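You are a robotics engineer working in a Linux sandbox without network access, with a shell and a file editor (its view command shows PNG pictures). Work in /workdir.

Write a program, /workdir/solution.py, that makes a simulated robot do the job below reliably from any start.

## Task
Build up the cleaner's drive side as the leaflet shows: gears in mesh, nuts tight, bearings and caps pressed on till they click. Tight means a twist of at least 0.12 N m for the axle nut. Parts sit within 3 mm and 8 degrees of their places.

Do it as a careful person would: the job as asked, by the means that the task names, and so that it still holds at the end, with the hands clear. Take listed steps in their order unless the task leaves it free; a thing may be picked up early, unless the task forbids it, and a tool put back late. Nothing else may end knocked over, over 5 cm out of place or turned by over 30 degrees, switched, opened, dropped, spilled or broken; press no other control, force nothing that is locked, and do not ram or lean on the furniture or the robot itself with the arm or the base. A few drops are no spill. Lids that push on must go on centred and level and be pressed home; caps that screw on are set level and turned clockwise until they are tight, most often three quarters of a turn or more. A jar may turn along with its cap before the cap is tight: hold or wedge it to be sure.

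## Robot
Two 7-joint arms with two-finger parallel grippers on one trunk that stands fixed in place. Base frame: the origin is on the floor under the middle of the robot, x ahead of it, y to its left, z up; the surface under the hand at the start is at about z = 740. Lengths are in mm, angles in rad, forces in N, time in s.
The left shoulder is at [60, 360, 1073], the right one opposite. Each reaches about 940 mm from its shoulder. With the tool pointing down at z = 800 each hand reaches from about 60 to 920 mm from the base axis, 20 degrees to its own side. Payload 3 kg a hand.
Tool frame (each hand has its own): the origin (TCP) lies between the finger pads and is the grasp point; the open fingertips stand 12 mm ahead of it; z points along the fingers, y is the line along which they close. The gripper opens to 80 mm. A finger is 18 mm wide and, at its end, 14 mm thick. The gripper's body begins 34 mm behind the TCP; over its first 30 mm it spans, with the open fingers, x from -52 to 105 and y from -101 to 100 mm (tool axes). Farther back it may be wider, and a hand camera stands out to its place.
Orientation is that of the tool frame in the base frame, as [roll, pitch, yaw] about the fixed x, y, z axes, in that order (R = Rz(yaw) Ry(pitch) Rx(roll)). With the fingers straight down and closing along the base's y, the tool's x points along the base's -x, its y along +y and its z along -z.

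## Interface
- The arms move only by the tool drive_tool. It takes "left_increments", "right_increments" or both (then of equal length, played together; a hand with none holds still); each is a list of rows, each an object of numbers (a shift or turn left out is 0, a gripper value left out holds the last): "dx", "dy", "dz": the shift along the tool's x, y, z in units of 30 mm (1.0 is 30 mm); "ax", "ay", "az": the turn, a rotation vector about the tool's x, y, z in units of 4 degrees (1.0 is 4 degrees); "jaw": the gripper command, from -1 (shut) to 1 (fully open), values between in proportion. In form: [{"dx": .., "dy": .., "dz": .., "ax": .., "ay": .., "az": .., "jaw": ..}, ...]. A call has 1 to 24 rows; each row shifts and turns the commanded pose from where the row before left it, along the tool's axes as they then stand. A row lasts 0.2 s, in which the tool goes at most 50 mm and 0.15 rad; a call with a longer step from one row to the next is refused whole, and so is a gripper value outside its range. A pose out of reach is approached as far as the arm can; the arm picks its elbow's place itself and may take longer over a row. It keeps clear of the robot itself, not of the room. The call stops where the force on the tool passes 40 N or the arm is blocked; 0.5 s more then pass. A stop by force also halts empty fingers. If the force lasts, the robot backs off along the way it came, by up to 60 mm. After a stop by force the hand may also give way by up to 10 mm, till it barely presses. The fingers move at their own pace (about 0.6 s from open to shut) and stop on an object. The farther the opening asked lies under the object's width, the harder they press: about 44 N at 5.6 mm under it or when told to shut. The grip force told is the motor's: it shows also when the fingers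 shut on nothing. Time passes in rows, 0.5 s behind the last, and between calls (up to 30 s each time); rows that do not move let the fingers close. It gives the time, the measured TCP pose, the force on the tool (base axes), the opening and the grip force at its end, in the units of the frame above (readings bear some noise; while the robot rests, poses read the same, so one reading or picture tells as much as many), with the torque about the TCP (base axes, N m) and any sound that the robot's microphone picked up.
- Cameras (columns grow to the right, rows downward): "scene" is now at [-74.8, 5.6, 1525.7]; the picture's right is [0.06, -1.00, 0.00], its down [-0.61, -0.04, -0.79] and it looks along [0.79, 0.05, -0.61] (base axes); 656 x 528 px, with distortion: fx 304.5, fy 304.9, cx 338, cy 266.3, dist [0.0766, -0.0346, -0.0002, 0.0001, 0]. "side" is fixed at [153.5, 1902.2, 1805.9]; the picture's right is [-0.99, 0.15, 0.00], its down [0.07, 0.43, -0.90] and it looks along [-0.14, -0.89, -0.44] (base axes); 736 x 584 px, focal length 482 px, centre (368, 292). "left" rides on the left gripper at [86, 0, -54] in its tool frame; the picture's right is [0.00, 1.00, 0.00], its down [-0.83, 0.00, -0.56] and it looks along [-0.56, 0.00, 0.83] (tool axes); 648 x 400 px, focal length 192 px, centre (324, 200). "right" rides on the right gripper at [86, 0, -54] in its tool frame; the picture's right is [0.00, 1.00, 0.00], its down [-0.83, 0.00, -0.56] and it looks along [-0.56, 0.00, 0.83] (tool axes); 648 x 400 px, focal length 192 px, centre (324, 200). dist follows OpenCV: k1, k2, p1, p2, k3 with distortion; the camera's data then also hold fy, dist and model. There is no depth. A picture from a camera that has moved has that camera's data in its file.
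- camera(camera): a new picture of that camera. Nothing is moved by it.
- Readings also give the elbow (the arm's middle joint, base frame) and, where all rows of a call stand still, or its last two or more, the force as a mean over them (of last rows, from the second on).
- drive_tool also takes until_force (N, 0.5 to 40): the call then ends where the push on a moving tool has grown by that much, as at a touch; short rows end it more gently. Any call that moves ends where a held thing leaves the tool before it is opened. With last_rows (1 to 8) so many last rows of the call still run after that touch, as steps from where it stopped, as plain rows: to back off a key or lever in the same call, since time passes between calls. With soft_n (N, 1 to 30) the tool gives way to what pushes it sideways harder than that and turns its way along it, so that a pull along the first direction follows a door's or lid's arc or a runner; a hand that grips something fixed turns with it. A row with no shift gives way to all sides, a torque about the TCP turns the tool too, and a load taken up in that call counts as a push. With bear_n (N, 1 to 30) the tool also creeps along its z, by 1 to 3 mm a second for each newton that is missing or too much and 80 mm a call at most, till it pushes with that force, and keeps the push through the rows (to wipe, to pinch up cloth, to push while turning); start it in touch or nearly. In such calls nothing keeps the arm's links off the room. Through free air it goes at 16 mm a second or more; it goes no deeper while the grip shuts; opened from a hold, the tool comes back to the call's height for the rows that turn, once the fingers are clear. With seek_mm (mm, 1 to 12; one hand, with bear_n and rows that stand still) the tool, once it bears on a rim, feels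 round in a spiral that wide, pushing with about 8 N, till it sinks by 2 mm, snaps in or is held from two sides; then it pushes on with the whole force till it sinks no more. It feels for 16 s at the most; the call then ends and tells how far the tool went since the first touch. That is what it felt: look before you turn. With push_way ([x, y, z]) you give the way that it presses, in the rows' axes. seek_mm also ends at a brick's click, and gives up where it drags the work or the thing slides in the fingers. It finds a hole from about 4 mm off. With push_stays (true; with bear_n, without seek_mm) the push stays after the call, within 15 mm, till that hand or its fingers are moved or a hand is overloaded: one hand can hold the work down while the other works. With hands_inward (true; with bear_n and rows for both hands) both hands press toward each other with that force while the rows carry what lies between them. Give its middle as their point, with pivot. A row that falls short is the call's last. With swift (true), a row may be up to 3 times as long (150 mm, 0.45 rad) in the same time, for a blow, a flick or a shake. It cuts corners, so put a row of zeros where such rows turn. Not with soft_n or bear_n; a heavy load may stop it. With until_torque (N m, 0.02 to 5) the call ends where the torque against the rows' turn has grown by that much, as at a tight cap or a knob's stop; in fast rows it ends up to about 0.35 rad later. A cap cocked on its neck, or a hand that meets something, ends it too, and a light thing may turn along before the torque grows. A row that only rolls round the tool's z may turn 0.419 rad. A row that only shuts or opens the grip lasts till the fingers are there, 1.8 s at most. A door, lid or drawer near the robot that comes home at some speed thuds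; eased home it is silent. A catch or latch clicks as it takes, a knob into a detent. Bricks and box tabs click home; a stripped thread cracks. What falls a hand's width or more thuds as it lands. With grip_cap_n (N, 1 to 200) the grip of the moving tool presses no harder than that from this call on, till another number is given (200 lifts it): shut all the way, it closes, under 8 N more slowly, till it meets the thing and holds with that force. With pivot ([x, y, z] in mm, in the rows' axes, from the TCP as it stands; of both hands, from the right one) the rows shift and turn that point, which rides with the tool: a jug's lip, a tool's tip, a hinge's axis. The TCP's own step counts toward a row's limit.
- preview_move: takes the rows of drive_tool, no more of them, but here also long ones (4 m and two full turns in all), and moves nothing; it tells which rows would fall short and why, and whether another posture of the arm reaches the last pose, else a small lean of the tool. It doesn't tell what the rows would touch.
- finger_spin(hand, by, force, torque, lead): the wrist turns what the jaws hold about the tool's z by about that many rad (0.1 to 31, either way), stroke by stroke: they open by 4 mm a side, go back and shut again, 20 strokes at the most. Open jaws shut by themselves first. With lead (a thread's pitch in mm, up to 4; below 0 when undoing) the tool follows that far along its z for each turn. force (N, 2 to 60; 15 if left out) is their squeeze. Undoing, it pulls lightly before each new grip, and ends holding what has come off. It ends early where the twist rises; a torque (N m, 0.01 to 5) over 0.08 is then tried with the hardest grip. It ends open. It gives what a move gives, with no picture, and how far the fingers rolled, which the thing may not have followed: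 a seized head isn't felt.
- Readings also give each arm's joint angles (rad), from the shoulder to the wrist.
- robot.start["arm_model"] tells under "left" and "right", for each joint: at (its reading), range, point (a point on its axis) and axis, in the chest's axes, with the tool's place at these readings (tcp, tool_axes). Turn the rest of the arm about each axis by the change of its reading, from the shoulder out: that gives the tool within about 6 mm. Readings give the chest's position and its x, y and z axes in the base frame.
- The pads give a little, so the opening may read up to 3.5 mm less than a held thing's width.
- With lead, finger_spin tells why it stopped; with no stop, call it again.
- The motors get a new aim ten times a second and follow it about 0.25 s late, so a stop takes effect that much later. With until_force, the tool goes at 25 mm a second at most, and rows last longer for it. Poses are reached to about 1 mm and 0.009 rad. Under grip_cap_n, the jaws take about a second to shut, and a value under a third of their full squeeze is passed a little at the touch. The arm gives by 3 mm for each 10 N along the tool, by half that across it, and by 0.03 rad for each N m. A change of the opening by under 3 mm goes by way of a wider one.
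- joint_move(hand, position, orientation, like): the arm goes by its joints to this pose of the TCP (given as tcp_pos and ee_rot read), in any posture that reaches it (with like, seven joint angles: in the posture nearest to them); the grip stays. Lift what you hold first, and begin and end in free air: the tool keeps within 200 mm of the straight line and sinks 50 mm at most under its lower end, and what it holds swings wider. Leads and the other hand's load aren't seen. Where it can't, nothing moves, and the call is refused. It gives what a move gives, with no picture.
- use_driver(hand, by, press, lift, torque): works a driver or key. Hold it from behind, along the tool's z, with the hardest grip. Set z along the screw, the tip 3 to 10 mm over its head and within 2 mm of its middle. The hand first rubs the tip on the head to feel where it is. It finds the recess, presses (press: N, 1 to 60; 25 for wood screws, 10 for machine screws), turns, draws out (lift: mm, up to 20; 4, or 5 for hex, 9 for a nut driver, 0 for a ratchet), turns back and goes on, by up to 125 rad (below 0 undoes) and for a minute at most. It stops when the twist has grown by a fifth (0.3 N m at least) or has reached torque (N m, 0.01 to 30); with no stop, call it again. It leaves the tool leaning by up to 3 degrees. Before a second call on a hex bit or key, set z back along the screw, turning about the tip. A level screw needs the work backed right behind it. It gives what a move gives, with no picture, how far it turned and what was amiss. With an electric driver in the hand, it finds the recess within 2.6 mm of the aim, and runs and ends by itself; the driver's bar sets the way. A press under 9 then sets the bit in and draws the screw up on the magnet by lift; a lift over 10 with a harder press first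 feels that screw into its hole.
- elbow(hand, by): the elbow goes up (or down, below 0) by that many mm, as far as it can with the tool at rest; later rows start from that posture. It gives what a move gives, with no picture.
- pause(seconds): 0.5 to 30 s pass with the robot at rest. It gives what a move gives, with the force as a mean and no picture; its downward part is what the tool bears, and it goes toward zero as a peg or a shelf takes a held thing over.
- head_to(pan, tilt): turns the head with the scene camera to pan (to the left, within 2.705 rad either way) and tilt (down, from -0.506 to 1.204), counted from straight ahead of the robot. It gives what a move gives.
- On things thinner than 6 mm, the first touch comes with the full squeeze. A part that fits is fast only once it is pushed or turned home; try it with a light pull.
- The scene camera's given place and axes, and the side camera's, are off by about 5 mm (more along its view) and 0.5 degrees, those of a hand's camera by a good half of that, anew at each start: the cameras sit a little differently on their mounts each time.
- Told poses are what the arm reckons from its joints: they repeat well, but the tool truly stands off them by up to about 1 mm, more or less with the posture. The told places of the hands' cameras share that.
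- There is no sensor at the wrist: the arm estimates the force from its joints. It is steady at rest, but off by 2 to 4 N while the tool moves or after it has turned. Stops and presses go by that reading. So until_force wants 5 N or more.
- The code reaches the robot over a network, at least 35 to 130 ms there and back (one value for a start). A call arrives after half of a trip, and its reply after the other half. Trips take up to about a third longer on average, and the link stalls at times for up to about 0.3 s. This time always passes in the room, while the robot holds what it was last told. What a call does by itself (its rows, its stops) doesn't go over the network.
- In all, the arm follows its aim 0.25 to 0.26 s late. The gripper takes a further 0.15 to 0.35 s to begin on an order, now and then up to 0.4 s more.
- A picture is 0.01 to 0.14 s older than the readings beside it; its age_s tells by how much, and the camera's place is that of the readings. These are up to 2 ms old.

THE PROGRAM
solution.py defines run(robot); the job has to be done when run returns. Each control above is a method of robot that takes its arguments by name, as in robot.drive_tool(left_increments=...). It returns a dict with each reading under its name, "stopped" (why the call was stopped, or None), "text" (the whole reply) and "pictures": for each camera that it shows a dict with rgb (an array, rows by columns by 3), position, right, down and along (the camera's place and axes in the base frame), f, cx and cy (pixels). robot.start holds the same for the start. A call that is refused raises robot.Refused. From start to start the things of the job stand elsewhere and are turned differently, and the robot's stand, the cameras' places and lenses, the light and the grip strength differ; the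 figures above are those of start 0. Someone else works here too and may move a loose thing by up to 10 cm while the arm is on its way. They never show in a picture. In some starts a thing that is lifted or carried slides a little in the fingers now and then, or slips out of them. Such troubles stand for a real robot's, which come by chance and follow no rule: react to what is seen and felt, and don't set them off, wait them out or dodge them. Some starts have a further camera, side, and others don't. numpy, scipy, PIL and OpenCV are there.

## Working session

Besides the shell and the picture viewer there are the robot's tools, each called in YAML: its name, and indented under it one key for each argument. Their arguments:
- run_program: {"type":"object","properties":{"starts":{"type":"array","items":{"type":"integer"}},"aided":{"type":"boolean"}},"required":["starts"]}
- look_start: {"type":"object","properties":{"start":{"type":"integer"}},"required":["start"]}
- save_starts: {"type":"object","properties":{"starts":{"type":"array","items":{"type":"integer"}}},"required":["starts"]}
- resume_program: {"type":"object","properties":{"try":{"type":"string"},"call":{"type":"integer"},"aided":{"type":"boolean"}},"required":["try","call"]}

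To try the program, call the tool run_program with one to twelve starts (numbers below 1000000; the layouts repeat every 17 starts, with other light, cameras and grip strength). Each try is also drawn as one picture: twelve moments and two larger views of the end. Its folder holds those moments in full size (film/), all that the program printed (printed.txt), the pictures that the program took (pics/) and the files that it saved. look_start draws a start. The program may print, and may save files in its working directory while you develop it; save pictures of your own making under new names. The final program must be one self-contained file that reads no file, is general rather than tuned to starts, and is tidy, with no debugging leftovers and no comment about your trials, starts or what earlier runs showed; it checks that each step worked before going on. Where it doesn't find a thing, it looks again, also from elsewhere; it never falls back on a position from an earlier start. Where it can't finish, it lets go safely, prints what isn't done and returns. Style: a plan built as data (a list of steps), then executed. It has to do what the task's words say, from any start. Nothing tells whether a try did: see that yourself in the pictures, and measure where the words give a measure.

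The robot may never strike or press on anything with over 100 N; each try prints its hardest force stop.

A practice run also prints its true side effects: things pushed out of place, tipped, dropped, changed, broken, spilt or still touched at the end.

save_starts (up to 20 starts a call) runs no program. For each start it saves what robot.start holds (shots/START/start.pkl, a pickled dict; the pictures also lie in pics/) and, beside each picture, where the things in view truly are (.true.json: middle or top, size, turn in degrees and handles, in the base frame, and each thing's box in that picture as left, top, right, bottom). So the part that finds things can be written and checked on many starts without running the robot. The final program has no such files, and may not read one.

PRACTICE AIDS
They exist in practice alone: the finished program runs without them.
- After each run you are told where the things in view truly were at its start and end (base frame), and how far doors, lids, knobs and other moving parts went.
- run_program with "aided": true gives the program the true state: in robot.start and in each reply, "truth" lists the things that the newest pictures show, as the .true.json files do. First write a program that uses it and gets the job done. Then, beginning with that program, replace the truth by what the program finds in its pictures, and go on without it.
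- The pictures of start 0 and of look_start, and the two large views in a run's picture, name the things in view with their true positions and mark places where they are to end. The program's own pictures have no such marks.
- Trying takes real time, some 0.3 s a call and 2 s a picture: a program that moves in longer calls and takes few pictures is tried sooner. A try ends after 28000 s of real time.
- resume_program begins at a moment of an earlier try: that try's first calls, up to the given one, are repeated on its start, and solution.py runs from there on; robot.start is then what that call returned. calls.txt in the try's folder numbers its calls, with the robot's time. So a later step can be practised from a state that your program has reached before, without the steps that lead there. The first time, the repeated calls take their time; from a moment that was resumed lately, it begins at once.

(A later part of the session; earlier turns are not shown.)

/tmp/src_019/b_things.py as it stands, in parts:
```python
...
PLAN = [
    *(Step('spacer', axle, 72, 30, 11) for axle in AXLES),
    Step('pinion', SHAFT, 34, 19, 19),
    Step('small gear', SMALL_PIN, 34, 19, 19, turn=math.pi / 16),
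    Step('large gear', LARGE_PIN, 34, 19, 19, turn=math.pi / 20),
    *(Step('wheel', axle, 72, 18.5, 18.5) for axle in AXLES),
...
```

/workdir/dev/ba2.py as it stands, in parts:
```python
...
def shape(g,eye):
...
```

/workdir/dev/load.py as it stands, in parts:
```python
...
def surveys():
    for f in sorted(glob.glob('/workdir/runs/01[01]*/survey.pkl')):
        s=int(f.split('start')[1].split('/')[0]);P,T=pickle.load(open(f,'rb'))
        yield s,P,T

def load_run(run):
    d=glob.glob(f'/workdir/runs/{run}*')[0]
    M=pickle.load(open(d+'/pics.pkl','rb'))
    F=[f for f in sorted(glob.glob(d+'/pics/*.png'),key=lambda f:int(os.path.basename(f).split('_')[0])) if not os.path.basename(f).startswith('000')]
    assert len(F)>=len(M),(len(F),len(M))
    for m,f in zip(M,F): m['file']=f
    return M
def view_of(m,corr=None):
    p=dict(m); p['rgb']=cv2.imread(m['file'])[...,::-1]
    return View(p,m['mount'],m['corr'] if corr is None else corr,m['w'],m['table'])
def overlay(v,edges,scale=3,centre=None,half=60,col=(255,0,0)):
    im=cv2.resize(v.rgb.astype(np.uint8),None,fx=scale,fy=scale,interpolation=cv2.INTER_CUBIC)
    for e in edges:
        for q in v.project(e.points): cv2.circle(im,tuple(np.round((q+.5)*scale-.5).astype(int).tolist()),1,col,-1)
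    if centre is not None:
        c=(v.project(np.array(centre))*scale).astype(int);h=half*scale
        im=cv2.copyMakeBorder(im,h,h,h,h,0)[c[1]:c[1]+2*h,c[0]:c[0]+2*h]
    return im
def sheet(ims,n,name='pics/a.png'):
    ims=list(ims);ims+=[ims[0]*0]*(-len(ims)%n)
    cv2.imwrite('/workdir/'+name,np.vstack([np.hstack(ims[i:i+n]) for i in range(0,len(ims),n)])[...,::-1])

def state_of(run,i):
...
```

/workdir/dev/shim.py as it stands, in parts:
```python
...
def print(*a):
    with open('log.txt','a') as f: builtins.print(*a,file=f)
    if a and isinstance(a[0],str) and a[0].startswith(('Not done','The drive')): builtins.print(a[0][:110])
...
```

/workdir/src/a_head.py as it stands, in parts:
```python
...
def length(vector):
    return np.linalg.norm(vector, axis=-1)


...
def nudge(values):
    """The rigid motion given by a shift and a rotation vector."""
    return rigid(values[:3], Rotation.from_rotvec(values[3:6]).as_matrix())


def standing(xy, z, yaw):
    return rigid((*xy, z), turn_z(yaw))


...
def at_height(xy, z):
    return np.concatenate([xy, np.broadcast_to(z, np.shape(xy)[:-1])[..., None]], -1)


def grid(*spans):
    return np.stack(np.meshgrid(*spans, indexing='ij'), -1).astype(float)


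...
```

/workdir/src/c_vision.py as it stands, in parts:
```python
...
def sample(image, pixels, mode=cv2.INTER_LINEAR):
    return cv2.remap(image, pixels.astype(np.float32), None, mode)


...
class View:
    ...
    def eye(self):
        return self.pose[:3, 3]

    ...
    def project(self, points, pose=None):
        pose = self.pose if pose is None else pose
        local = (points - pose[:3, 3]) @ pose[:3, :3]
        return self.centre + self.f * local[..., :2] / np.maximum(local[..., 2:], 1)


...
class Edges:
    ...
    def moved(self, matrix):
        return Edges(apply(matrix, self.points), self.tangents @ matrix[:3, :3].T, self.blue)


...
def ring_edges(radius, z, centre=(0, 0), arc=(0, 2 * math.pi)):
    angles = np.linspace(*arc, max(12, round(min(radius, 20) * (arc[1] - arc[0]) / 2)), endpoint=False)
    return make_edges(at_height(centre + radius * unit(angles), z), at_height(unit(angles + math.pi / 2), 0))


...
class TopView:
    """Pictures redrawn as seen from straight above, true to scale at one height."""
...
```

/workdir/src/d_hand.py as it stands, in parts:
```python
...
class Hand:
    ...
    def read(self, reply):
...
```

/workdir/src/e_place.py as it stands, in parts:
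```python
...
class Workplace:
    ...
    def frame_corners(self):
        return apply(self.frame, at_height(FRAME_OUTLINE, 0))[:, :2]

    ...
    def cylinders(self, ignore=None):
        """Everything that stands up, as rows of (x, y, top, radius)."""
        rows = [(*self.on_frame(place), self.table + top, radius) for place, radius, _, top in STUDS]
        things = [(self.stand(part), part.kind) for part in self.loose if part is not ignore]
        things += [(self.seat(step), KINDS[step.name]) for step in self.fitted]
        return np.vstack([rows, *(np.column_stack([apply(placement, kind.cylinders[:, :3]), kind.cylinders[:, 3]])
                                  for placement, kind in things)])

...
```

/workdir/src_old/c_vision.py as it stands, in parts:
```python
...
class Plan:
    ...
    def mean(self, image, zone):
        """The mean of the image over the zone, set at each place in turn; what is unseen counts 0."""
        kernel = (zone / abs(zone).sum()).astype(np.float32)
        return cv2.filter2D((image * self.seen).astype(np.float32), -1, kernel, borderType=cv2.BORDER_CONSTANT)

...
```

```bash
cd /workdir && cat > /tmp/sp.py <<'E'
exec(open('/workdir/dev/load.py').read())
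ims=[]
for run in ['020_start114','020_start103','020_start104','020_start105','020_start111','020_start112']:
    M=load_run(run)
    for i,m in enumerate(M):
        if m['who'].startswith('sees_spacer'):
            v=view_of(m); st=PLAN[m['fitted'][-1]]
            seat=m['frame']@standing(st.place,st.seat,0)
            ims.append(overlay(v,[ring_edges(7.3,8).moved(seat)],5,seat[:3,3]+(0,0,20),32))
sheet(ims[:12],4)
E
python3 /tmp/sp.py; grep -h -B6 -A3 "passed its limit" runs/020*/log.txt | sed -E 's/ q \[[^]]*\]//' | cut -c1-330
```

```text
    r 311.0 [ 714.7  -132.5    95.75] [186.   0.] f [0.8, 1.8, 1.1] w 17.6  
  pic 24 mount<do
  sag -1.0
  lined up [-0.19  0.13]
    r 314.0 [ 714.7  -133.3    77.15] [186.   0.] f [3.1, -0.2, 0.0] w 17.6 {'until_force': 9} stopped in row 9 (right hand): the force on the tool changed by as much as was asked; the commanded pose now lies on the row's line, as far along as the tool got
  left 33.30098093638662
    r 318.2 [ 714.1  -133.5    38.15] [186.    0.2] f [-2.2, -1.6, -0.1] w 17.6 {'bear_n': 8, 'seek_mm': 3} the right tool went since the first touch: [-0.6, -0.5, -38.6] | stopped in row 3 (right hand): the force on the tool passed its limit at 40 N (the readings are from after the stop); the commanded pose is now the measured 
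    r 319.4 [ 714.2  -133.5    43.65] [186.    0.2] f [0.2, 2.0, 1.0] w 17.6 {'until_force': 9} 
  fed -0.1990190636133775
    r 320.8 [ 714.2  -133.7    43.55] [186.    0.2] f [2.7, 2.2, 0.7] w 23.4  
--
    l 386.8 [718.2  167.    95.75] [-50.9   0. ] f [-1.5, -0.2, -0.4] w 17.0  
  pic 30 mount<do
  sag 0.0
  lined up [-0.29 -0.17]
    l 389.5 [718.   166.9   77.05] [-50.9   0. ] f [-0.6, 1.2, 1.2] w 17.0 {'until_force': 9} stopped in row 8 (left hand): the force on the tool changed by as much as was asked; the commanded pose now lies on the row's line, as far along as the tool got
  left 33.49943816038274
    l 393.4 [716.7  166.7   37.95] [-50.8   0. ] f [-0.2, 0.9, 1.6] w 17.0 {'bear_n': 8, 'seek_mm': 3} the left tool went since the first touch: [-1.4, -0.1, -38.9] | stopped in row 3 (left hand): the force on the tool passed its limit at 40 N (the readings are from after the stop); the commanded pose is now the measured one
    l 394.6 [716.8  166.9   44.05] [-50.8   0. ] f [0.1, -0.6, -2.1] w 17.0 {'until_force': 9} 
  fed 0.4994381603827378
    l 395.9 [716.8  166.8   43.95] [-50.8   0. ] f [0.1, -0.5, -1.9] w 23.0  
--
   pattern 12 11.9 0.256
   pattern 6 -20.1 0.067
  pick pinion right [863.84 -29.47] -18.1 cost 209.42157381280478
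    r 289.2 [812.3 -47.8 170.3] [200.  -8.] f [1.3, 2.9, 0.5] w 80.0  
    r 291.1 [812.1 -47.3 171.3] [200.  -8.] f [1.5, 4.0, -0.3] w 80.0 {'hand': 'right', 'position': [812.3, -47.8, 909.7], 'orientation': [3.14, -0.14, 0.353], 'like': [0.3933445072993481, 0.3, 0.0, 2.0, 0.0, 0.9, -3.0973139966893113]} 
    r 293.6 [862.1 -30.1  32.3] [201.9 -35. ] f [1.3, 4.1, 0.4] w 44.0  
    r 296.0 [862.2 -30.3  16.3] [201.9 -35. ] f [0.7, -1.4, 0.4] w 44.0 {'until_force': 10} stopped in row 4 (right hand): the force on the tool passed its limit at 40 N (the readings are from after the stop); the commanded pose is now the measured one
    r 297.4 [862.2 -30.3  16.3] [201.7 -35.1] f [0.6, -1.5, -0.7] w 32.8  
  gripped [-7.89 -0.24 14.38] 32.8
    r 298.5 [862.4 -29.8  32.4] [201.7 -35.1] f [-0.9, -0.3, -0.5] w 32.8  
```

View /workdir/pics/a.png

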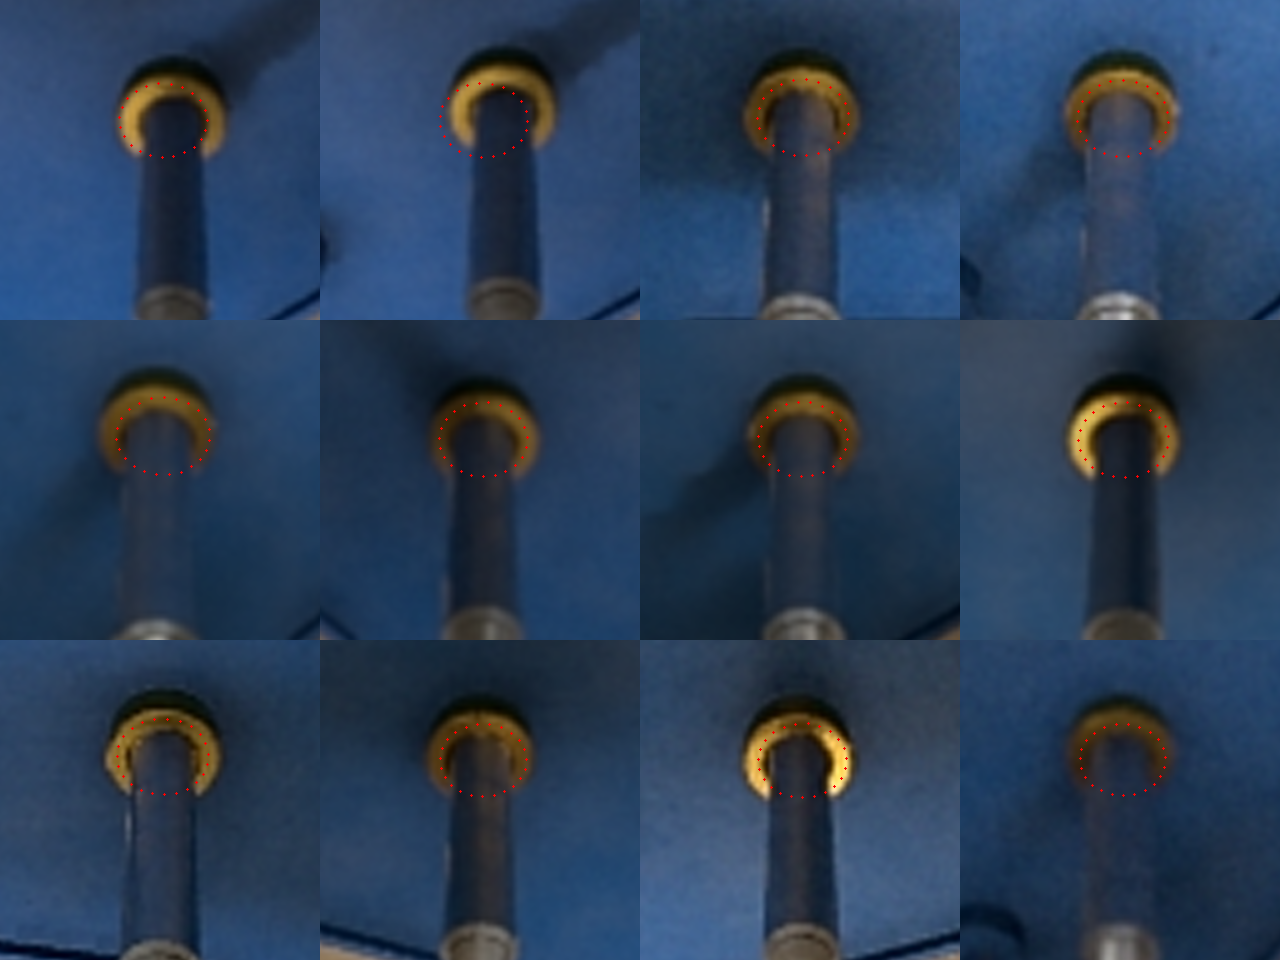

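```bash
cd /workdir && for s in 105 112 116; do echo "## $s"; grep -B3 -A9 -E "^  sag (9.75|3.0|4.0)" runs/020_start$s/log.txt | sed -E 's/ q \[[^]]*\]//; s/stopped in row ([0-9]+) \((left|right) hand\): the force on the tool changed.*/TOUCH/' | cut -c1-170; done
```

```text
## 105
  station large gear at (-35.45, 0) 6.018914919447328 [753.66 -85.34 772.7    1.55   0.  ]
    r 534.1 [753.9  -85.7   58.35] [88.9  0. ] f [-0.4, -0.2, -1.3] w 52.9  
  pic 42 mount<do
  sag 3.0
  lined up [-0.21  0.4 ]
    r 536.3 [754.   -85.5   49.65] [88.9  0. ] f [-0.5, -0.1, 0.9] w 52.9 {'until_force': 9} TOUCH
  left 13.596844227084489
    r 539.7 [752.3  -85.7   35.75] [88.9 -0.1] f [0.1, -1.9, 1.1] w 52.9 {'bear_n': 8, 'seek_mm': 3} the right tool went since the first touch: [-1.8, -0.4, -13.9] | stop
    r 540.6 [752.3  -85.7   35.75] [88.9 -0. ] f [0.1, -0.1, 0.2] w 52.9 {'until_force': 9} 
  fed -0.30315577291548834
    r 541.9 [752.3  -85.7   35.65] [88.9 -0. ] f [-0.1, 0.2, -0.4] w 58.8  
    r 543.2 [752.   -85.7   50.75] [88.9 -0. ] f [-1.4, 0.7, -0.7] w 58.8  
    r 544.8 [752.   -85.7   50.65] [88.9 -0. ] f [-1.8, 0.4, -0.3] w 12.9  
--
  station cap at (5, -42) 96.92497891123651 [ 707.17 -121.67  801.      2.96    0.  ]
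    r 1507.8 [ 706.6  -122.2    74.85] [169.8   0. ] f [0.7, -1.1, -1.4] w 15.5  
  pic 92 mount<do
  sag 9.75
    r 1509.2 [ 706.5  -122.3    75.75] [169.8   0. ] f [0.1, -1.1, -1.2] w 15.5  
    r 1510.3 [ 707.5  -121.7    75.75] [169.8   0. ] f [1.3, -1.6, -1.9] w 15.5  
  lined up [-0.36  0.12]
    r 1511.4 [ 707.3  -121.8    70.85] [169.8   0. ] f [-0.5, 0.8, -0.4] w 15.5 {'until_force': 9} 
  fed -0.2524646598012623
    r 1512.7 [ 707.2  -121.9    70.95] [169.8   0. ] f [-0.6, 0.9, -0.4] w 21.5  
    r 1513.8 [ 707.   -121.9    78.75] [169.8   0. ] f [-0.2, 1.9, -1.0] w 21.5  
    r 1515.3 [ 707.   -121.9    78.75] [169.8   0. ] f [-0.3, 1.7, -0.9] w 0.0  
    r 1516.4 [ 708.1  -121.8    79.95] [169.8   0. ] f [-0.2, 1.7, 0.0] w 0.0  
## 112
  station wheel at (-90.9, 0) 0.0029618615194979547 [716.41 166.91 805.4    0.85   0.  ]
    l 591.1 [716.   166.9  129.45] [49.  0.] f [1.5, 0.3, -0.3] w 37.0  
  pic 46 mount<do
  sag 4.0
  lined up [0.39 0.03]
    l 596.1 [716.7  166.7   70.35] [49.  0.] f [-0.7, -0.4, 1.9] w 37.0 {'until_force': 9} 
  fed 0.7014028055782546
    l 598.3 [717.   166.8   69.35] [49.  0.] f [-0.9, -0.8, 1.4] w 42.9  
    l 599.6 [716.8  167.    88.05] [49.  0.] f [-1.5, -0.9, -1.0] w 42.9  
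    l 601.0 [716.9  167.    88.05] [49.  0.] f [-1.6, -1.1, -0.9] w 13.0  
    l 602.1 [716.9  167.    88.15] [49.  0.] f [-1.5, -0.8, -0.8] w 13.0  
    l 605.0 [716.5  167.1   74.25] [49.  0.] f [1.2, 1.6, 1.4] w 13.2 {'until_force': 7} TOUCH
  felt 0.25
--
  station cap at (5, -42) 96.50031713106051 [686.8   61.72 801.1   -2.8    0.  ]
    l 1367.7 [686.6   61.9   75.85] [-160.6    0. ] f [-0.3, 0.2, 0.3] w 14.6  
  pic 79 mount<do
  sag 9.75
  lined up [ 0.08 -0.13]
    l 1369.1 [686.6   62.    71.25] [-160.6    0. ] f [-0.5, 0.4, -0.3] w 14.6 {'until_force': 9} 
  fed 0.15046306965336953
    l 1370.4 [686.6   62.    71.25] [-160.6    0. ] f [0.5, 0.7, -0.2] w 20.8  
    l 1371.5 [687.    61.9   79.65] [-160.6    0. ] f [0.3, -0.1, -1.1] w 20.8  
    l 1372.8 [686.9   61.8   79.55] [-160.6    0. ] f [0.4, -0.1, -1.3] w 0.0  
    l 1374.0 [686.8   61.6   79.65] [-160.6    0. ] f [-0.2, 0.2, -0.4] w 0.0  
    l 1376.4 [687.4   61.3   70.05] [-160.6    0. ] f [0.5, -0.6, 1.9] w 0.0 {'until_force': 7} TOUCH
  felt 1.0499999999999545
## 116
  station cap at (5, -42) 91.4360259374712 [681.7  -61.25 800.9    2.98   0.  ]
    r 1534.3 [682.  -60.6  76. ] [170.7   0. ] f [0.1, -2.4, -1.7] w 15.2  
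  pic 85 mount<do
  sag 9.75
    r 1535.8 [681.9 -61.6  76.2] [170.7   0. ] f [-0.1, 0.0, -0.8] w 15.2  
  lined up [-0.14  0.42]
    r 1536.9 [682.  -61.5  71. ] [170.7   0. ] f [-0.4, -0.3, 0.2] w 15.2 {'until_force': 9} 
  fed -0.24942013166878496
    r 1538.3 [681.5 -61.3  71.1] [170.7   0. ] f [-0.2, 0.3, 0.3] w 21.2  
    r 1539.4 [680.9 -61.5  78.8] [170.7   0. ] f [-1.0, -1.0, -0.6] w 21.2  
    r 1540.8 [681.  -61.4  78.8] [170.7   0. ] f [-0.7, -0.6, -1.1] w 0.0  
    r 1541.9 [681.4 -60.9  80. ] [170.7   0. ] f [-0.6, -1.7, 0.7] w 0.0  
    r 1544.3 [681.7 -61.2  70.6] [170.7   0. ] f [0.0, 0.8, 1.5] w 0.0 {'until_force': 7} TOUCH
```

```bash
cd /workdir && (awk '/^== 6 /,/^== 7 /' runs/020_start111/log.txt; echo; awk '/^== 8 /,/^== 9 /' runs/020_start116/log.txt) | grep -vE "survey|^  pic|^  seen" | sed -E 's/ q \[[^]]*\]//; s/stopped in row ([0-9]+) \((left|right) hand\): the force on the tool changed.*/TOUCH/; s/ +/ /g' | cut -c1-200
```

```text
== 6 do pinion at (5, 0) t 360.2
 l 363.6 [716.1 242.9 101.55] [-15. 0.] f [-1.4, 0.3, 0.5] w 60.1 
 pinned pinion [662.77 256.95] [-0.23 -0.05] 0.9
 pattern 12 4.8 0.29
 pattern 6 4.4 0.067
 l 366.8 [662.7 257.3 30.05] [-10.2 0. ] f [-0.9, 1.1, 0.2] w 44.1 
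 l 368.4 [663. 257.4 13.85] [-10.2 0. ] f [-1.3, -0.2, -0.8] w 44.1 {'until_force': 10} 
 l 370.3 [663. 257.5 13.95] [-10.2 0. ] f [-1.1, 0.3, -1.5] w 32.8 
 gripped [ 0.19 -0.56 13.95] 32.8
 l 371.6 [662.8 257.7 30.05] [-10.2 0. ] f [-0.4, -0.5, -1.2] w 32.8 
 station pinion at (5, 0) 52.510523578820326 [718.79 -49.06 772.9 -4. 0. ]
 l 377.4 [676.6 72.3 77.85] [-163.5 0. ] f [0.2, -0.9, -3.6] w 32.8 
 l 380.5 [683.2 -7.3 86.45] [-229.1 0. ] f [-1.0, 0.1, -2.5] w 32.8 
 frame [719.98 -43.76 740.06] -94.2 moved [0.23 0.05] 0.79
 station pinion at (5, 0) 100.74137913860086 [720.21 -48.5 772.9 -0.86 0. ]
 l 387.9 [715.5 -44.4 79.85] [-71.1 0. ] f [-0.3, -0.9, -1.5] w 32.8 
 l 390.0 [719.8 -48.4 59.05] [-49.5 0. ] f [-0.8, 0.1, -1.3] w 32.8 
 sag -0.25
 lined up [ 0.4 -0.07]
 l 392.9 [720. -48.8 45.55] [-49.5 0. ] f [0.6, -0.1, 0.6] w 32.8 {'until_force': 9} TOUCH
 left 12.599888578306377
 l 394.0 [720. -48.9 47.55] [-49.5 0.1] f [0.7, -0.3, -0.8] w 32.8 
 l 396.0 [720.3 -48.6 47.65] [-19.5 0.1] f [1.2, -1.7, 0.5] w 32.8 
 l 397.5 [719.6 -48.8 45.75] [-19.5 0.1] f [-1.8, 1.1, -0.7] w 32.8 {'until_force': 9} TOUCH
 left 12.799888578306422
 l 398.8 [720.5 -48.6 47.75] [-19.3 -0.2] f [-1.2, 0.5, -0.8] w 32.8 
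 l 400.4 [720. -48.9 47.25] [-34.3 -0.2] f [-0.1, 0.2, -0.9] w 32.8 
 l 401.9 [719.4 -48.3 45.15] [-34.3 -0.2] f [-0.2, 1.1, 0.2] w 32.8 {'until_force': 9} TOUCH
 left 12.1998885783064
 l 403.7 [719.8 -48.5 46.65] [-34.3 -0.1] f [-0.9, -0.3, 0.7] w 32.8 
 l 405.6 [719.2 -48.8 47.75] [-64.3 -0.1] f [0.3, 0.7, -0.5] w 32.8 
 l 407.0 [719.3 -48.7 45.25] [-64.3 -0.1] f [0.1, 0.1, 0.6] w 32.8 {'until_force': 9} TOUCH
 left 12.299888578306422
the pinion does not go onto its place: trying again
 l 409.6 [719.7 -48.5 99.65] [-64.5 -0.2] f [-0.2, 0.2, -0.3] w 32.8 
 l 413.2 [610.4 19.9 25.85] [-84.5 0. ] f [-1.4, -0.8, -1.1] w 32.8 
 l 415.3 [610.8 20.1 14.15] [-84.5 0. ] f [0.6, 1.1, 3.7] w 32.8 {'until_force': 7} 
 l 417.0 [610.8 19.9 13.15] [-84.5 0. ] f [0.4, 0.5, 1.6] w 39.8 
 l 418.1 [610.6 20.4 30.35] [-84.5 0. ] f [0.3, 1.2, 0.6] w 39.8 
== 7 do pinion at (5, 0) t 418.1

== 8 do large gear at (-35.45, 0) t 639.9
 r 643.0 [596.1 75.3 101.9] [94.7 0. ] f [-0.8, 0.2, -1.5] w 12.7 
 pinned large gear [602.18 22.45] [ 0.12 -0.46] 0.8
 pattern 20 -4.4 0.183
 r 645.2 [595.7 74.8 171. ] [94.7 0. ] f [-1.1, 0.4, -0.4] w 12.7 
 r 647.2 [595.4 75.2 171. ] [94.7 0. ] f [-1.4, 1.1, -0.2] w 12.7 {'hand': 'right', 'position': [595.7, 74.8, 910.4], 'orientation': [-3.14, 0.004, -1.492], 'like': [0.6818549051004842, 0.3, 0.0, 2.0,
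 r 649.9 [603.4 21.7 30. ] [94.6 0. ] f [0.1, 0.5, -1.6] w 64.7 
 r 651.5 [602.9 22.4 14.4] [94.6 0. ] f [-0.9, -0.6, 1.7] w 64.7 {'until_force': 10} 
 r 653.3 [602.9 22.4 14.4] [94.6 0. ] f [-0.5, -0.5, 1.8] w 52.9 
 gripped [-0.18 0.73 14.4 ] 52.9
 r 654.5 [603. 22.5 30.6] [94.6 0. ] f [-0.5, 0.3, 0.9] w 52.9 
 station large gear at (-35.45, 0) 4.672282850905392 [725.36 -23.78 772.8 1.57 0. ]
 r 657.9 [726. 30.4 88.6] [89.8 0. ] f [-1.7, -0.4, 0.2] w 52.9 
 frame [725.17 -57.76 739.18] -89.92 moved [0.81 1.3 ] 0.73
 station large gear at (-35.45, 0) 4.444385595471303 [725.98 -22.48 772.8 1.58 0. ]
 r 660.8 [725.1 -22.4 58.5] [90.3 0. ] f [-2.5, -0.4, 0.7] w 52.9 
 sag 0.0
 r 662.2 [726.3 -22.5 58.5] [90.3 0. ] f [-0.8, -1.6, -0.2] w 52.9 
 lined up [-0.37 0.02]
 r 664.3 [725.2 -22.3 46.2] [90.3 0. ] f [-1.3, 1.9, 2.0] w 52.9 {'until_force': 9} TOUCH
 left 12.801869589025955
 r 666.0 [726.4 -22.7 48.1] [90.1 -0. ] f [0.3, 1.1, 0.1] w 52.9 
 r 667.4 [725.4 -23. 48.1] [99.1 -0. ] f [-0.4, 0.6, 0.1] w 52.9 
 r 668.7 [725.3 -22.4 46.2] [99.1 -0. ] f [-1.0, -0.4, 1.4] w 52.9 {'until_force': 9} TOUCH
 left 12.801869589025955
 r 669.8 [725.3 -22.5 48.4] [98.9 0. ] f [-1.2, 0.0, -1.2] w 52.9 
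 r 671.0 [725.3 -22.5 48.2] [94.4 0. ] f [0.5, 1.6, -0.8] w 52.9 
 r 672.2 [724.9 -22.6 45.8] [94.4 0. ] f [-1.1, -1.0, 0.6] w 52.9 {'until_force': 9} TOUCH
 left 12.401869589025978
 r 673.4 [724.9 -22.2 48.2] [94.3 -0. ] f [0.2, -2.3, 0.0] w 52.9 
 r 674.7 [724.7 -22.1 47.8] [85.3 -0. ] f [-0.7, 0.5, 0.8] w 52.9 
 r 676.4 [725. -22.3 42.9] [85.3 -0. ] f [0.5, -1.6, 1.6] w 52.9 {'until_force': 9} TOUCH
 left 9.501869589025887
the large gear does not go onto its place: trying again
 r 678.1 [725.4 -22.6 101.7] [85.2 0.1] f [0.9, -1.5, -0.2] w 52.9 
 r 681.8 [600.3 -20. 26.7] [105.2 0. ] f [0.6, -2.3, -0.1] w 52.9 
 r 683.9 [601.7 -19.9 16.9] [105.2 0. ] f [-0.8, 1.2, 4.7] w 52.9 {'until_force': 7} 
 r 685.7 [601.8 -19.9 16.9] [105.2 0. ] f [0.3, 0.1, -0.4] w 59.9 
 r 687.0 [600.7 -20.7 34.8] [105.2 0. ] f [-0.4, 1.1, -0.9] w 59.9 
== 9 do large gear at (-35.45, 0) t 687.0
```

```bash
cd /workdir && cat dev/plan.py; cat >> dev/load.py <<'E'

def draw_place(P,name=None,extra=[],s=0.75):
    im=np.full((int(640*s),int(1400*s),3),255,np.uint8)
    def px(xy): xy=np.atleast_2d(xy); return np.column_stack([(700-xy[:,1])*s,(1080-xy[:,0])*s]).round().astype(np.int32)
    cv2.polylines(im,[px(P.frame_corners())],True,(0,0,255),2)
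    if P.extent is not None: cv2.polylines(im,[px(P.extent)],True,(0,160,0),1)
    if P.back is not None: cv2.polylines(im,[px(np.column_stack(P.back[::-1]))],False,(160,0,160),1)
    for x,y,t,r in P.cylinders(): cv2.circle(im,tuple(px([x,y])[0].tolist()),int(r*s),(0,0,0),1)
    for p in P.loose: cv2.putText(im,p.name[:3],tuple((px(p.xy)[0]+(8,0)).tolist()),0,0.4,(200,0,0))
    for sg in (1,-1):
        cv2.circle(im,tuple(px([60,360*sg])[0].tolist()),int((math.sqrt(700**2-114**2)+88)*s),(150,150,150),1)
    for e in extra: cv2.circle(im,tuple(px(e)[0].tolist()),2,(255,0,0),-1)
    if name: cv2.imwrite('/workdir/'+name,im[...,::-1])
    return im
E
cat > /tmp/p.py <<'E'
exec(open('/workdir/dev/load.py').read())
sheet([draw_place(state_of('020_start110',i).place) for i in (2,3)],1)
E
python3 /tmp/p.py
```

```text
# offline planning test on truth layouts
exec(open('/workdir/dev/load.py').read())
import json
def extra(*a): return ''
def builder_for(s):
    st=pickle.load(open(f'/workdir/shots/{s}/start.pkl','rb'))
    class R: start=st
    b=Builder(R);T={}
    for f in glob.glob(f'/workdir/shots/{s}/pics/*.true.json'):
        for t in json.load(open(f))['things']: T[(t['name'],tuple(t['centre']))]=t
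    for t in T.values():
        n=NAMES[t['name']];y=math.radians(t['yaw'])
        if n=='frame': b.place.frame=standing(t['centre'][:2],740,y)
        else: b.place.loose.append(Part(n,np.array(t['centre'][:2]),y+(math.pi/2 if n=='cover' else 0),1))
    b.place.back=(np.array([-700,700.]),np.array([1000,1000.]));b.place.mark_extent()
    return b
if __name__=='__main__':
  for s in range(17):
    b=builder_for(s);t0=time.time();P=b.place
    shift,turn=b.frame_goal()
    W=P.in_the_way(P.track(shift,turn))
    holds=[h for hand in b.hands for h in b.frame_holds(hand,shift,turn)]
    print(s,P.frame[:2,3],round(b.frame_spare(P.frame)),shift,round(math.degrees(turn)),[p.name for p in W],sorted((round(h[0]),round(h[2]),round(math.degrees(h[3][0][4]))) for h in holds)[:3],end=' ')
    P.frame=P.track(shift,turn)[-1];P.loose=[p for p in P.loose if p not in W]
    print('stuck',[(p.name,p.xy) for p in P.loose if not b.able_hand(p)],round(time.time()-t0,1))
```

View /workdir/pics/a.png

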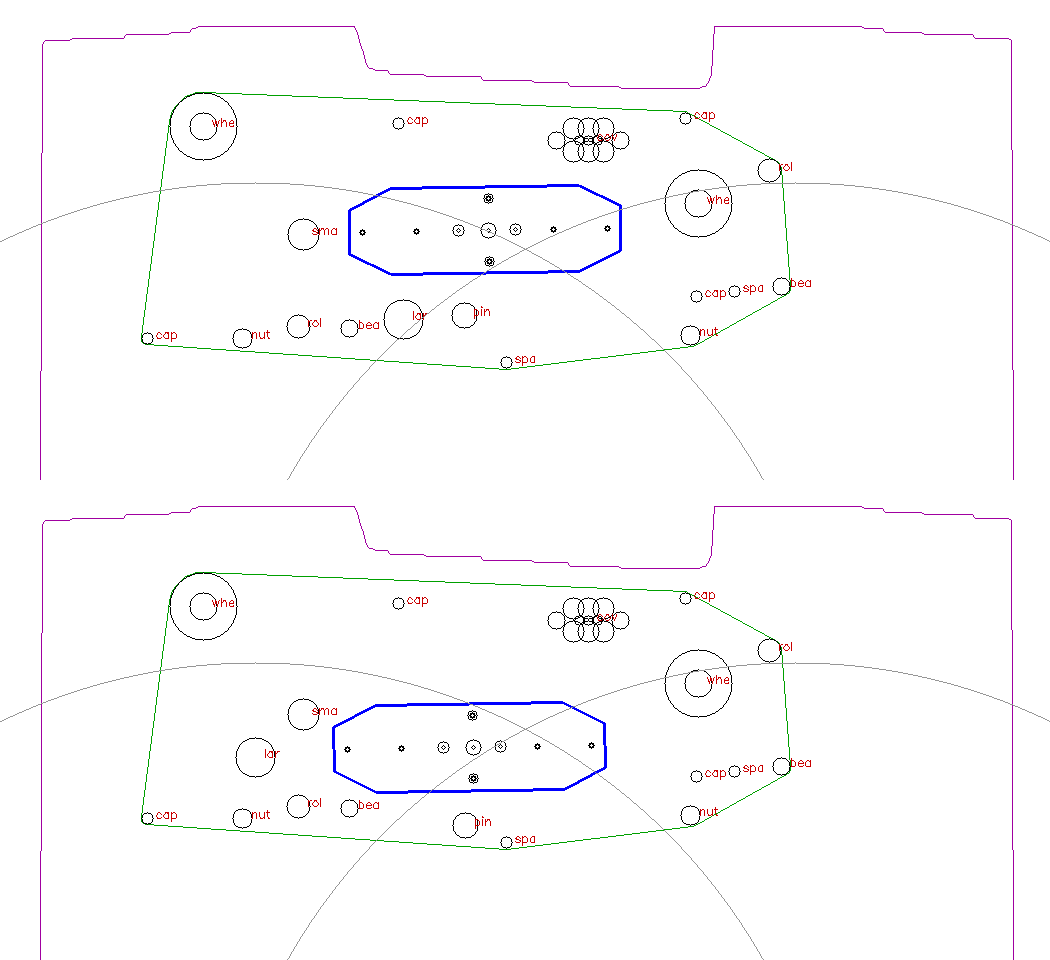

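```bash
cd /workdir && cat > /tmp/p.py <<'E'
exec(open('/workdir/dev/load.py').read())
ims=[]
for run in ['020_start110','020_start103','020_start112','020_start117']:
    M=load_run(run); V=[view_of(m) for m in M[:8]]
    area=np.array([(300,-760),(1150,760)])
    xy=grid(np.arange(300,1150,2.5),np.arange(-760,760,2.5)); P=at_height(xy,740)
    im=np.zeros((*xy.shape[:2],3),np.float32); q=np.zeros(xy.shape[:2])
    for v in V:
        px=v.project(P); st=(v.eye[2]-740)/length(P-v.eye)*(sample(v.clear,px)>0.99); b=st>q
        im[b]=sample(v.rgb,px)[b]; q[b]=st[b]
    im=np.ascontiguousarray(im.astype(np.uint8)[::-1,::-1])
    for x in (400,500): cv2.line(im,(0,int((1150-x)/2.5)),(40,int((1150-x)/2.5)),(255,0,0),1)
    ims.append(im)
sheet(ims,2)
E
python3 /tmp/p.py; python3 - <<'E'
import json,glob
for s in (0,8,1):
    for f in sorted(glob.glob(f'/workdir/shots/{s}/pics/*scene.true.json')):
        d=json.load(open(f)); print(s,d.keys(),set(t['name'] for t in d['things']))
E
```

```text
0 dict_keys(['time_s', 'things']) {'cleaner side frame', 'white pinion', 'push cap', 'drive wheel', 'sealed bearing', 'small idler gear', 'axle spacer', 'bumper roller', 'axle nut', 'large idler gear', 'gear cover'}
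8 dict_keys(['time_s', 'things']) {'cleaner side frame', 'white pinion', 'push cap', 'drive wheel', 'sealed bearing', 'small idler gear', 'axle spacer', 'bumper roller', 'axle nut', 'large idler gear', 'gear cover'}
1 dict_keys(['time_s', 'things']) {'cleaner side frame', 'white pinion', 'push cap', 'drive wheel', 'sealed bearing', 'small idler gear', 'axle spacer', 'bumper roller', 'axle nut', 'large idler gear', 'gear cover'}
```

View /workdir/pics/a.png

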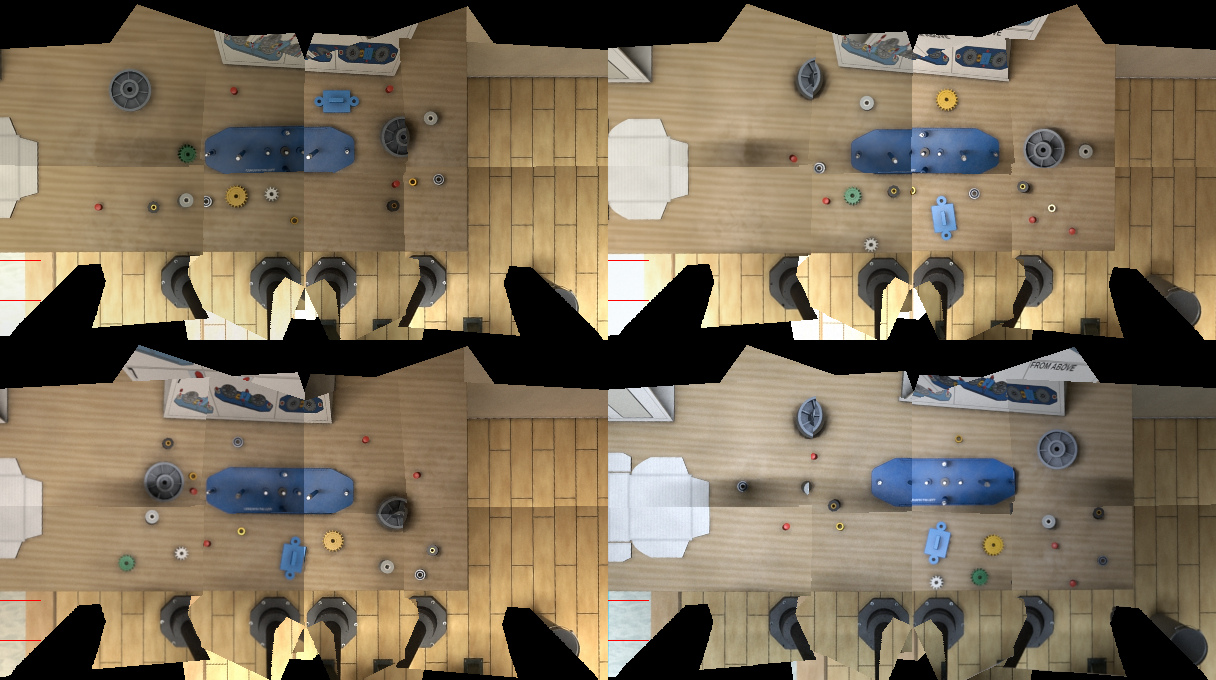

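```bash
cd /workdir && grep -l "slipped" runs/*/log.txt runs/*/printed.txt 2>/dev/null; for f in $(grep -l "slipped" runs/*/log.txt); do echo "## $f"; grep -B4 "slipped" $f | grep -E "^    [lr] |slipped" | sed -E 's/ q \[[^]]*\]//; s/ +/ /g' | cut -c1-260; done; grep -h "^  sag" runs/0{19,20}*/log.txt | awk '{print $2}' | sort -n | uniq -c | tr '\n' ' '
```

```text
runs/019_start0/log.txt
runs/019_start7/log.txt
## runs/019_start0/log.txt
 l 223.2 [839.4 236.8 47.75] [-157.1 -8. ] f [0.8, 0.4, -0.3] w 37.5 
 l 224.1 [840.2 236.5 61.85] [-157.1 -8. ] f [2.7, -1.2, -1.3] w 37.5 
 l 226.6 [809.2 200.2 58.05] [-157.1 -8. ] f [0.9, 1.4, -0.9] w 0.0 stopped in row 7 (left hand): the held thing left the tool; the commanded pose is now the measured one
the wheel slipped from the fingers: trying again
 l 298.4 [846.4 124.9 15.95] [-210. -16.] f [-1.3, 0.0, 0.1] w 24.5 
 l 299.4 [845.8 125. 27.45] [-210. -16.] f [0.1, -0.5, 1.4] w 24.5 
 l 302.8 [609.3 160. 26.65] [-210. -16.] f [-0.3, -1.0, 1.0] w 0.0 
the bearing slipped from the fingers: trying again
## runs/019_start7/log.txt
 r 539.7 [ 815.8 -316. 32.85] [-70. 0.] f [-0.4, 1.0, -0.1] w 26.8 
 r 542.9 [747.5 -73.5 162.55] [-74. 0.] f [0.6, 0.2, 0.3] w 0.0 heard: thud | stopped in row 13 (right hand): the held thing left the tool; the commanded pose is now the measured one
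the nut slipped from the fingers: trying again
      1 -2.0       1 -1.75       4 -1.5       6 -1.25      16 -1.0      12 -0.75      20 -0.5      25 -0.25      11 0.0       9 0.25      11 0.5       3 0.75       1 1.0       2 1.25       2 1.5       1 2.0       1 3.0       1 4.0       3 9.75 
```

```bash
cd /workdir && ls runs | tr '\n' ' '; cat > /tmp/p.py <<'E'
exec(open('/workdir/dev/load.py').read())
def allsurveys():
    for s,P,T in surveys():
        yield s,P,T
s,P,T=next(surveys()); print(type(P),len(P)); print(P[0].keys() if isinstance(P[0],dict) else [type(x) for x in P[0]]); print(type(T))
E
python3 /tmp/p.py; ls dev
```

```text
002_start1 003_start0 004_start0 005_start0 006_start0 007_start0 008_start0 009_start0 009_start11 009_start13 009_start5 010_start5 011_start0 011_start1 011_start11 011_start13 011_start16 011_start3 011_start8 012_start0 013_start0 014_start0 015_start0 016_start7 017_start0 017_start11 017_start13 017_start5 017_start6 017_start8 018_start13 018_start5 018_start6 018_start7 019_start0 019_start11 019_start13 019_start5 019_start6 019_start7 020_start103 020_start104 020_start105 020_start106 020_start110 020_start111 020_start112 020_start114 020_start116 020_start117 <class 'list'> 16
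dict_keys(['position', 'right', 'down', 'along', 'f', 'cx', 'cy', 'age_s', 'rgb', 'tcp', 'R', 'w', 'side', 'truth', 'q', 'keys', 'tag'])
<class 'list'>
ba.pkl
ba.py
ba2.py
base.py
cal.pkl
cal2.pkl
col.py
e1.py
e2.py
e3.py
e4.py
e5.py
e6.py
e7.py
e8.py
geo.py
hand0.py
load.py
log.sh
m1.py
m2.py
p1.py
p2.py
p3.py
p4.py
ph0.py
plan.py
r1.py
rect.py
resume.py
shim.py
sum.sh
t1.py
t2.py
v1.py
v2.py
v3.py
v4.py
v5.py
v6.py
v7.py
x.py
```

```bash
cd /workdir && cat > /tmp/p.py <<'E'
exec(open('/workdir/dev/load.py').read())
import json
for d in sorted(glob.glob('/workdir/runs/019*')+glob.glob('/workdir/runs/020*')):
    run=os.path.basename(d)
    M=pickle.load(open(d+'/pics.pkl','rb'))
    F=[f for f in sorted(glob.glob(d+'/pics/*.png'),key=lambda f:int(os.path.basename(f).split('_')[0])) if not os.path.basename(f).startswith('000')]
    for m,f in zip(M,F): m['file']=f
    V=[view_of(m) for m in M[:8]]
    top=TopView(V,np.array([(440,-300),(640,300)]),740,2)
    step=(top.tint[3:]-top.tint[:-3])*(top.seen[3:]&top.seen[:-3])[...,None]
    g=np.median(length(step),1); xs=top.xy[:-3,0,0]+3
    halves=[xs[np.median(length(step[:,sl]),1).argmax()] for sl in (slice(0,100),slice(200,300))]
    o=np.argsort(-g)
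    print(run,xs[o[0]],round(g[o[0]],2),halves,'table side max',round(g[xs>xs[o[0]]+8].max(),3),'floor max',round(g[xs<xs[o[0]]-8].max(),3), 'seen',top.seen[xs.searchsorted(xs[o[0]])-3].mean().round(2))
E
python3 /tmp/p.py; python3 - <<'E'
import json,glob,numpy as np
for s in range(17):
    T={}
    for f in glob.glob(f'/workdir/shots/{s}/pics/*.true.json'):
        for t in json.load(open(f))['things']: T[(t['name'],tuple(t['centre']))]=t
    P=np.array([t['centre'] for t in T.values()]); fr=[t for t in T.values() if 'frame' in t['name']][0]
    print(s,len(T),P.min(0)[:2],P.max(0)[:2],fr['centre'],fr['yaw'])
E
```

```text
019_start0 521.0 0.14 [np.float64(519.0), np.float64(521.0)] table side max 0.074 floor max 0.101 seen 1.0
019_start11 519.0 0.13 [np.float64(463.0), np.float64(519.0)] table side max 0.068 floor max 0.116 seen 1.0
019_start13 463.0 0.16 [np.float64(523.0), np.float64(519.0)] table side max 0.156 floor max 0.044 seen 1.0
019_start5 521.0 0.15 [np.float64(521.0), np.float64(461.0)] table side max 0.074 floor max 0.133 seen 1.0
019_start6 523.0 0.15 [np.float64(463.0), np.float64(523.0)] table side max 0.074 floor max 0.139 seen 1.0
019_start7 463.0 0.22 [np.float64(523.0), np.float64(519.0)] table side max 0.175 floor max 0.043 seen 1.0
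020_start103 515.0 0.14 [np.float64(523.0), np.float64(515.0)] table side max 0.068 floor max 0.117 seen 1.0
020_start104 519.0 0.16 [np.float64(517.0), np.float64(521.0)] table side max 0.064 floor max 0.117 seen 1.0
020_start105 521.0 0.13 [np.float64(525.0), np.float64(455.0)] table side max 0.068 floor max 0.067 seen 1.0
020_start106 519.0 0.13 [np.float64(521.0), np.float64(517.0)] table side max 0.074 floor max 0.099 seen 1.0
020_start110 521.0 0.22 [np.float64(457.0), np.float64(521.0)] table side max 0.065 floor max 0.216 seen 1.0
020_start111 463.0 0.25 [np.float64(521.0), np.float64(521.0)] table side max 0.225 floor max 0.045 seen 1.0
020_start112 463.0 0.2 [np.float64(463.0), np.float64(521.0)] table side max 0.149 floor max 0.043 seen 1.0
020_start114 523.0 0.12 [np.float64(525.0), np.float64(519.0)] table side max 0.072 floor max 0.069 seen 1.0
020_start116 521.0 0.15 [np.float64(521.0), np.float64(521.0)] table side max 0.077 floor max 0.13 seen 1.0
020_start117 521.0 0.16 [np.float64(523.0), np.float64(461.0)] table side max 0.075 floor max 0.118 seen 1.0
0 16 [ 553. -456.] [906. 327.] [783.0, -103.0, 776.0] -86.0
1 16 [ 544. -435.] [943. 253.] [770.0, -35.0, 776.0] -90.0
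2 16 [ 593. -451.] [927. 364.] [783.0, -32.0, 776.0] -92.0
3 16 [ 567. -515.] [893. 366.] [760.0, -103.0, 776.0] -92.0
4 16 [ 540. -447.] [887. 387.] [841.0, -68.0, 776.0] -93.0
5 16 [ 578. -538.] [856. 413.] [856.0, 12.0, 776.0] 86.0
6 16 [ 593. -360.] [927. 474.] [770.0, 15.0, 776.0] -90.0
7 16 [ 568. -436.] [816. 358.] [802.0, -29.0, 776.0] -92.0
8 16 [ 597. -340.] [912. 428.] [774.0, 55.0, 776.0] -89.0
9 16 [ 582. -419.] [877. 494.] [799.0, 14.0, 776.0] -94.0
10 16 [ 563. -324.] [895. 440.] [773.0, 57.0, 776.0] -91.0
11 16 [ 558. -334.] [931. 513.] [735.0, -28.0, 776.0] 174.0
12 16 [ 561. -457.] [834. 408.] [823.0, -41.0, 776.0] 82.0
13 16 [ 581. -417.] [955. 375.] [770.0, 15.0, 776.0] -90.0
14 16 [ 606. -429.] [893. 315.] [764.0, -41.0, 776.0] -90.0
15 16 [ 540. -479.] [944. 420.] [795.0, -82.0, 776.0] -90.0
16 16 [ 572. -347.] [902. 465.] [770.0, 65.0, 776.0] -90.0
```

```bash
cd /workdir && cat > /tmp/p.py <<'E'
exec(open('/workdir/dev/load.py').read())
for d in sorted(glob.glob('/workdir/runs/019*')+glob.glob('/workdir/runs/020*')):
    run=os.path.basename(d)
    M=pickle.load(open(d+'/pics.pkl','rb'))
    F=[f for f in sorted(glob.glob(d+'/pics/*.png'),key=lambda f:int(os.path.basename(f).split('_')[0])) if not os.path.basename(f).startswith('000')]
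    for m,f in zip(M,F): m['file']=f
    V=[view_of(m) for m in M[:8]]
    for v in V:
        c=[m['corr'] for m in M if m['side']==M[V.index(v)]['side']][-1]; v.pose=v.told@nudge(c)
    top=TopView(V,np.array([(470,-300),(640,300)]),740,4)
    step=np.median(top.tint[2:]-top.tint[:-2],1); xs=top.xy[1:-1,0,0]
    g=length(step); i=np.argmin(abs(xs-520)); i=i-1+g[i-1:i+2].argmax()
    print(run,xs[i],step[i],'table side max',abs(step[i+3:]).max(0).round(3).tolist(),g[i].round(3),g[i+3:].max().round(3))
E
python3 /tmp/p.py
```

```text
019_start0 522.0 [ 0.01 -0.06  0.01] table side max [0.007000000216066837, 0.012000000104308128, 0.0430000014603138] 0.057 0.045
019_start11 518.0 [-0.01 -0.07  0.07] table side max [0.008999999612569809, 0.017000000923871994, 0.03700000047683716] 0.104 0.038
019_start13 522.0 [-0.01 -0.09  0.08] table side max [0.00800000037997961, 0.012000000104308128, 0.050999999046325684] 0.121 0.051
019_start5 518.0 [-0.02 -0.06  0.06] table side max [0.008999999612569809, 0.013000000268220901, 0.028999999165534973] 0.087 0.033
019_start6 522.0 [-0.   -0.09  0.05] table side max [0.007000000216066837, 0.012000000104308128, 0.03799999877810478] 0.104 0.04
019_start7 522.0 [-0.03 -0.13  0.01] table side max [0.00800000037997961, 0.009999999776482582, 0.029999999329447746] 0.134 0.031
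020_start103 522.0 [-0.02 -0.09  0.03] table side max [0.00800000037997961, 0.01600000075995922, 0.057999998331069946] 0.097 0.06
020_start104 522.0 [-0.03 -0.11  0.05] table side max [0.008999999612569809, 0.017000000923871994, 0.04399999976158142] 0.126 0.048
020_start105 522.0 [ 0.01 -0.06  0.07] table side max [0.008999999612569809, 0.01600000075995922, 0.04399999976158142] 0.092 0.048
020_start106 518.0 [-0.02 -0.08 -0.05] table side max [0.00800000037997961, 0.014000000432133675, 0.04500000178813934] 0.097 0.047
020_start110 522.0 [-0.02 -0.1  -0.03] table side max [0.006000000052154064, 0.009999999776482582, 0.02800000086426735] 0.109 0.028
020_start111 522.0 [-0.02 -0.12  0.08] table side max [0.008999999612569809, 0.012000000104308128, 0.05000000074505806] 0.147 0.051
020_start112 522.0 [-0.02 -0.1   0.01] table side max [0.008999999612569809, 0.010999999940395355, 0.026000000536441803] 0.105 0.029
020_start114 522.0 [-0.03 -0.1   0.04] table side max [0.010999999940395355, 0.012000000104308128, 0.03799999877810478] 0.11 0.041
020_start116 522.0 [ 0.01 -0.06  0.06] table side max [0.010999999940395355, 0.010999999940395355, 0.0560000017285347] 0.084 0.058
020_start117 522.0 [-0.01 -0.08  0.08] table side max [0.006000000052154064, 0.017000000923871994, 0.06499999761581421] 0.112 0.067
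```

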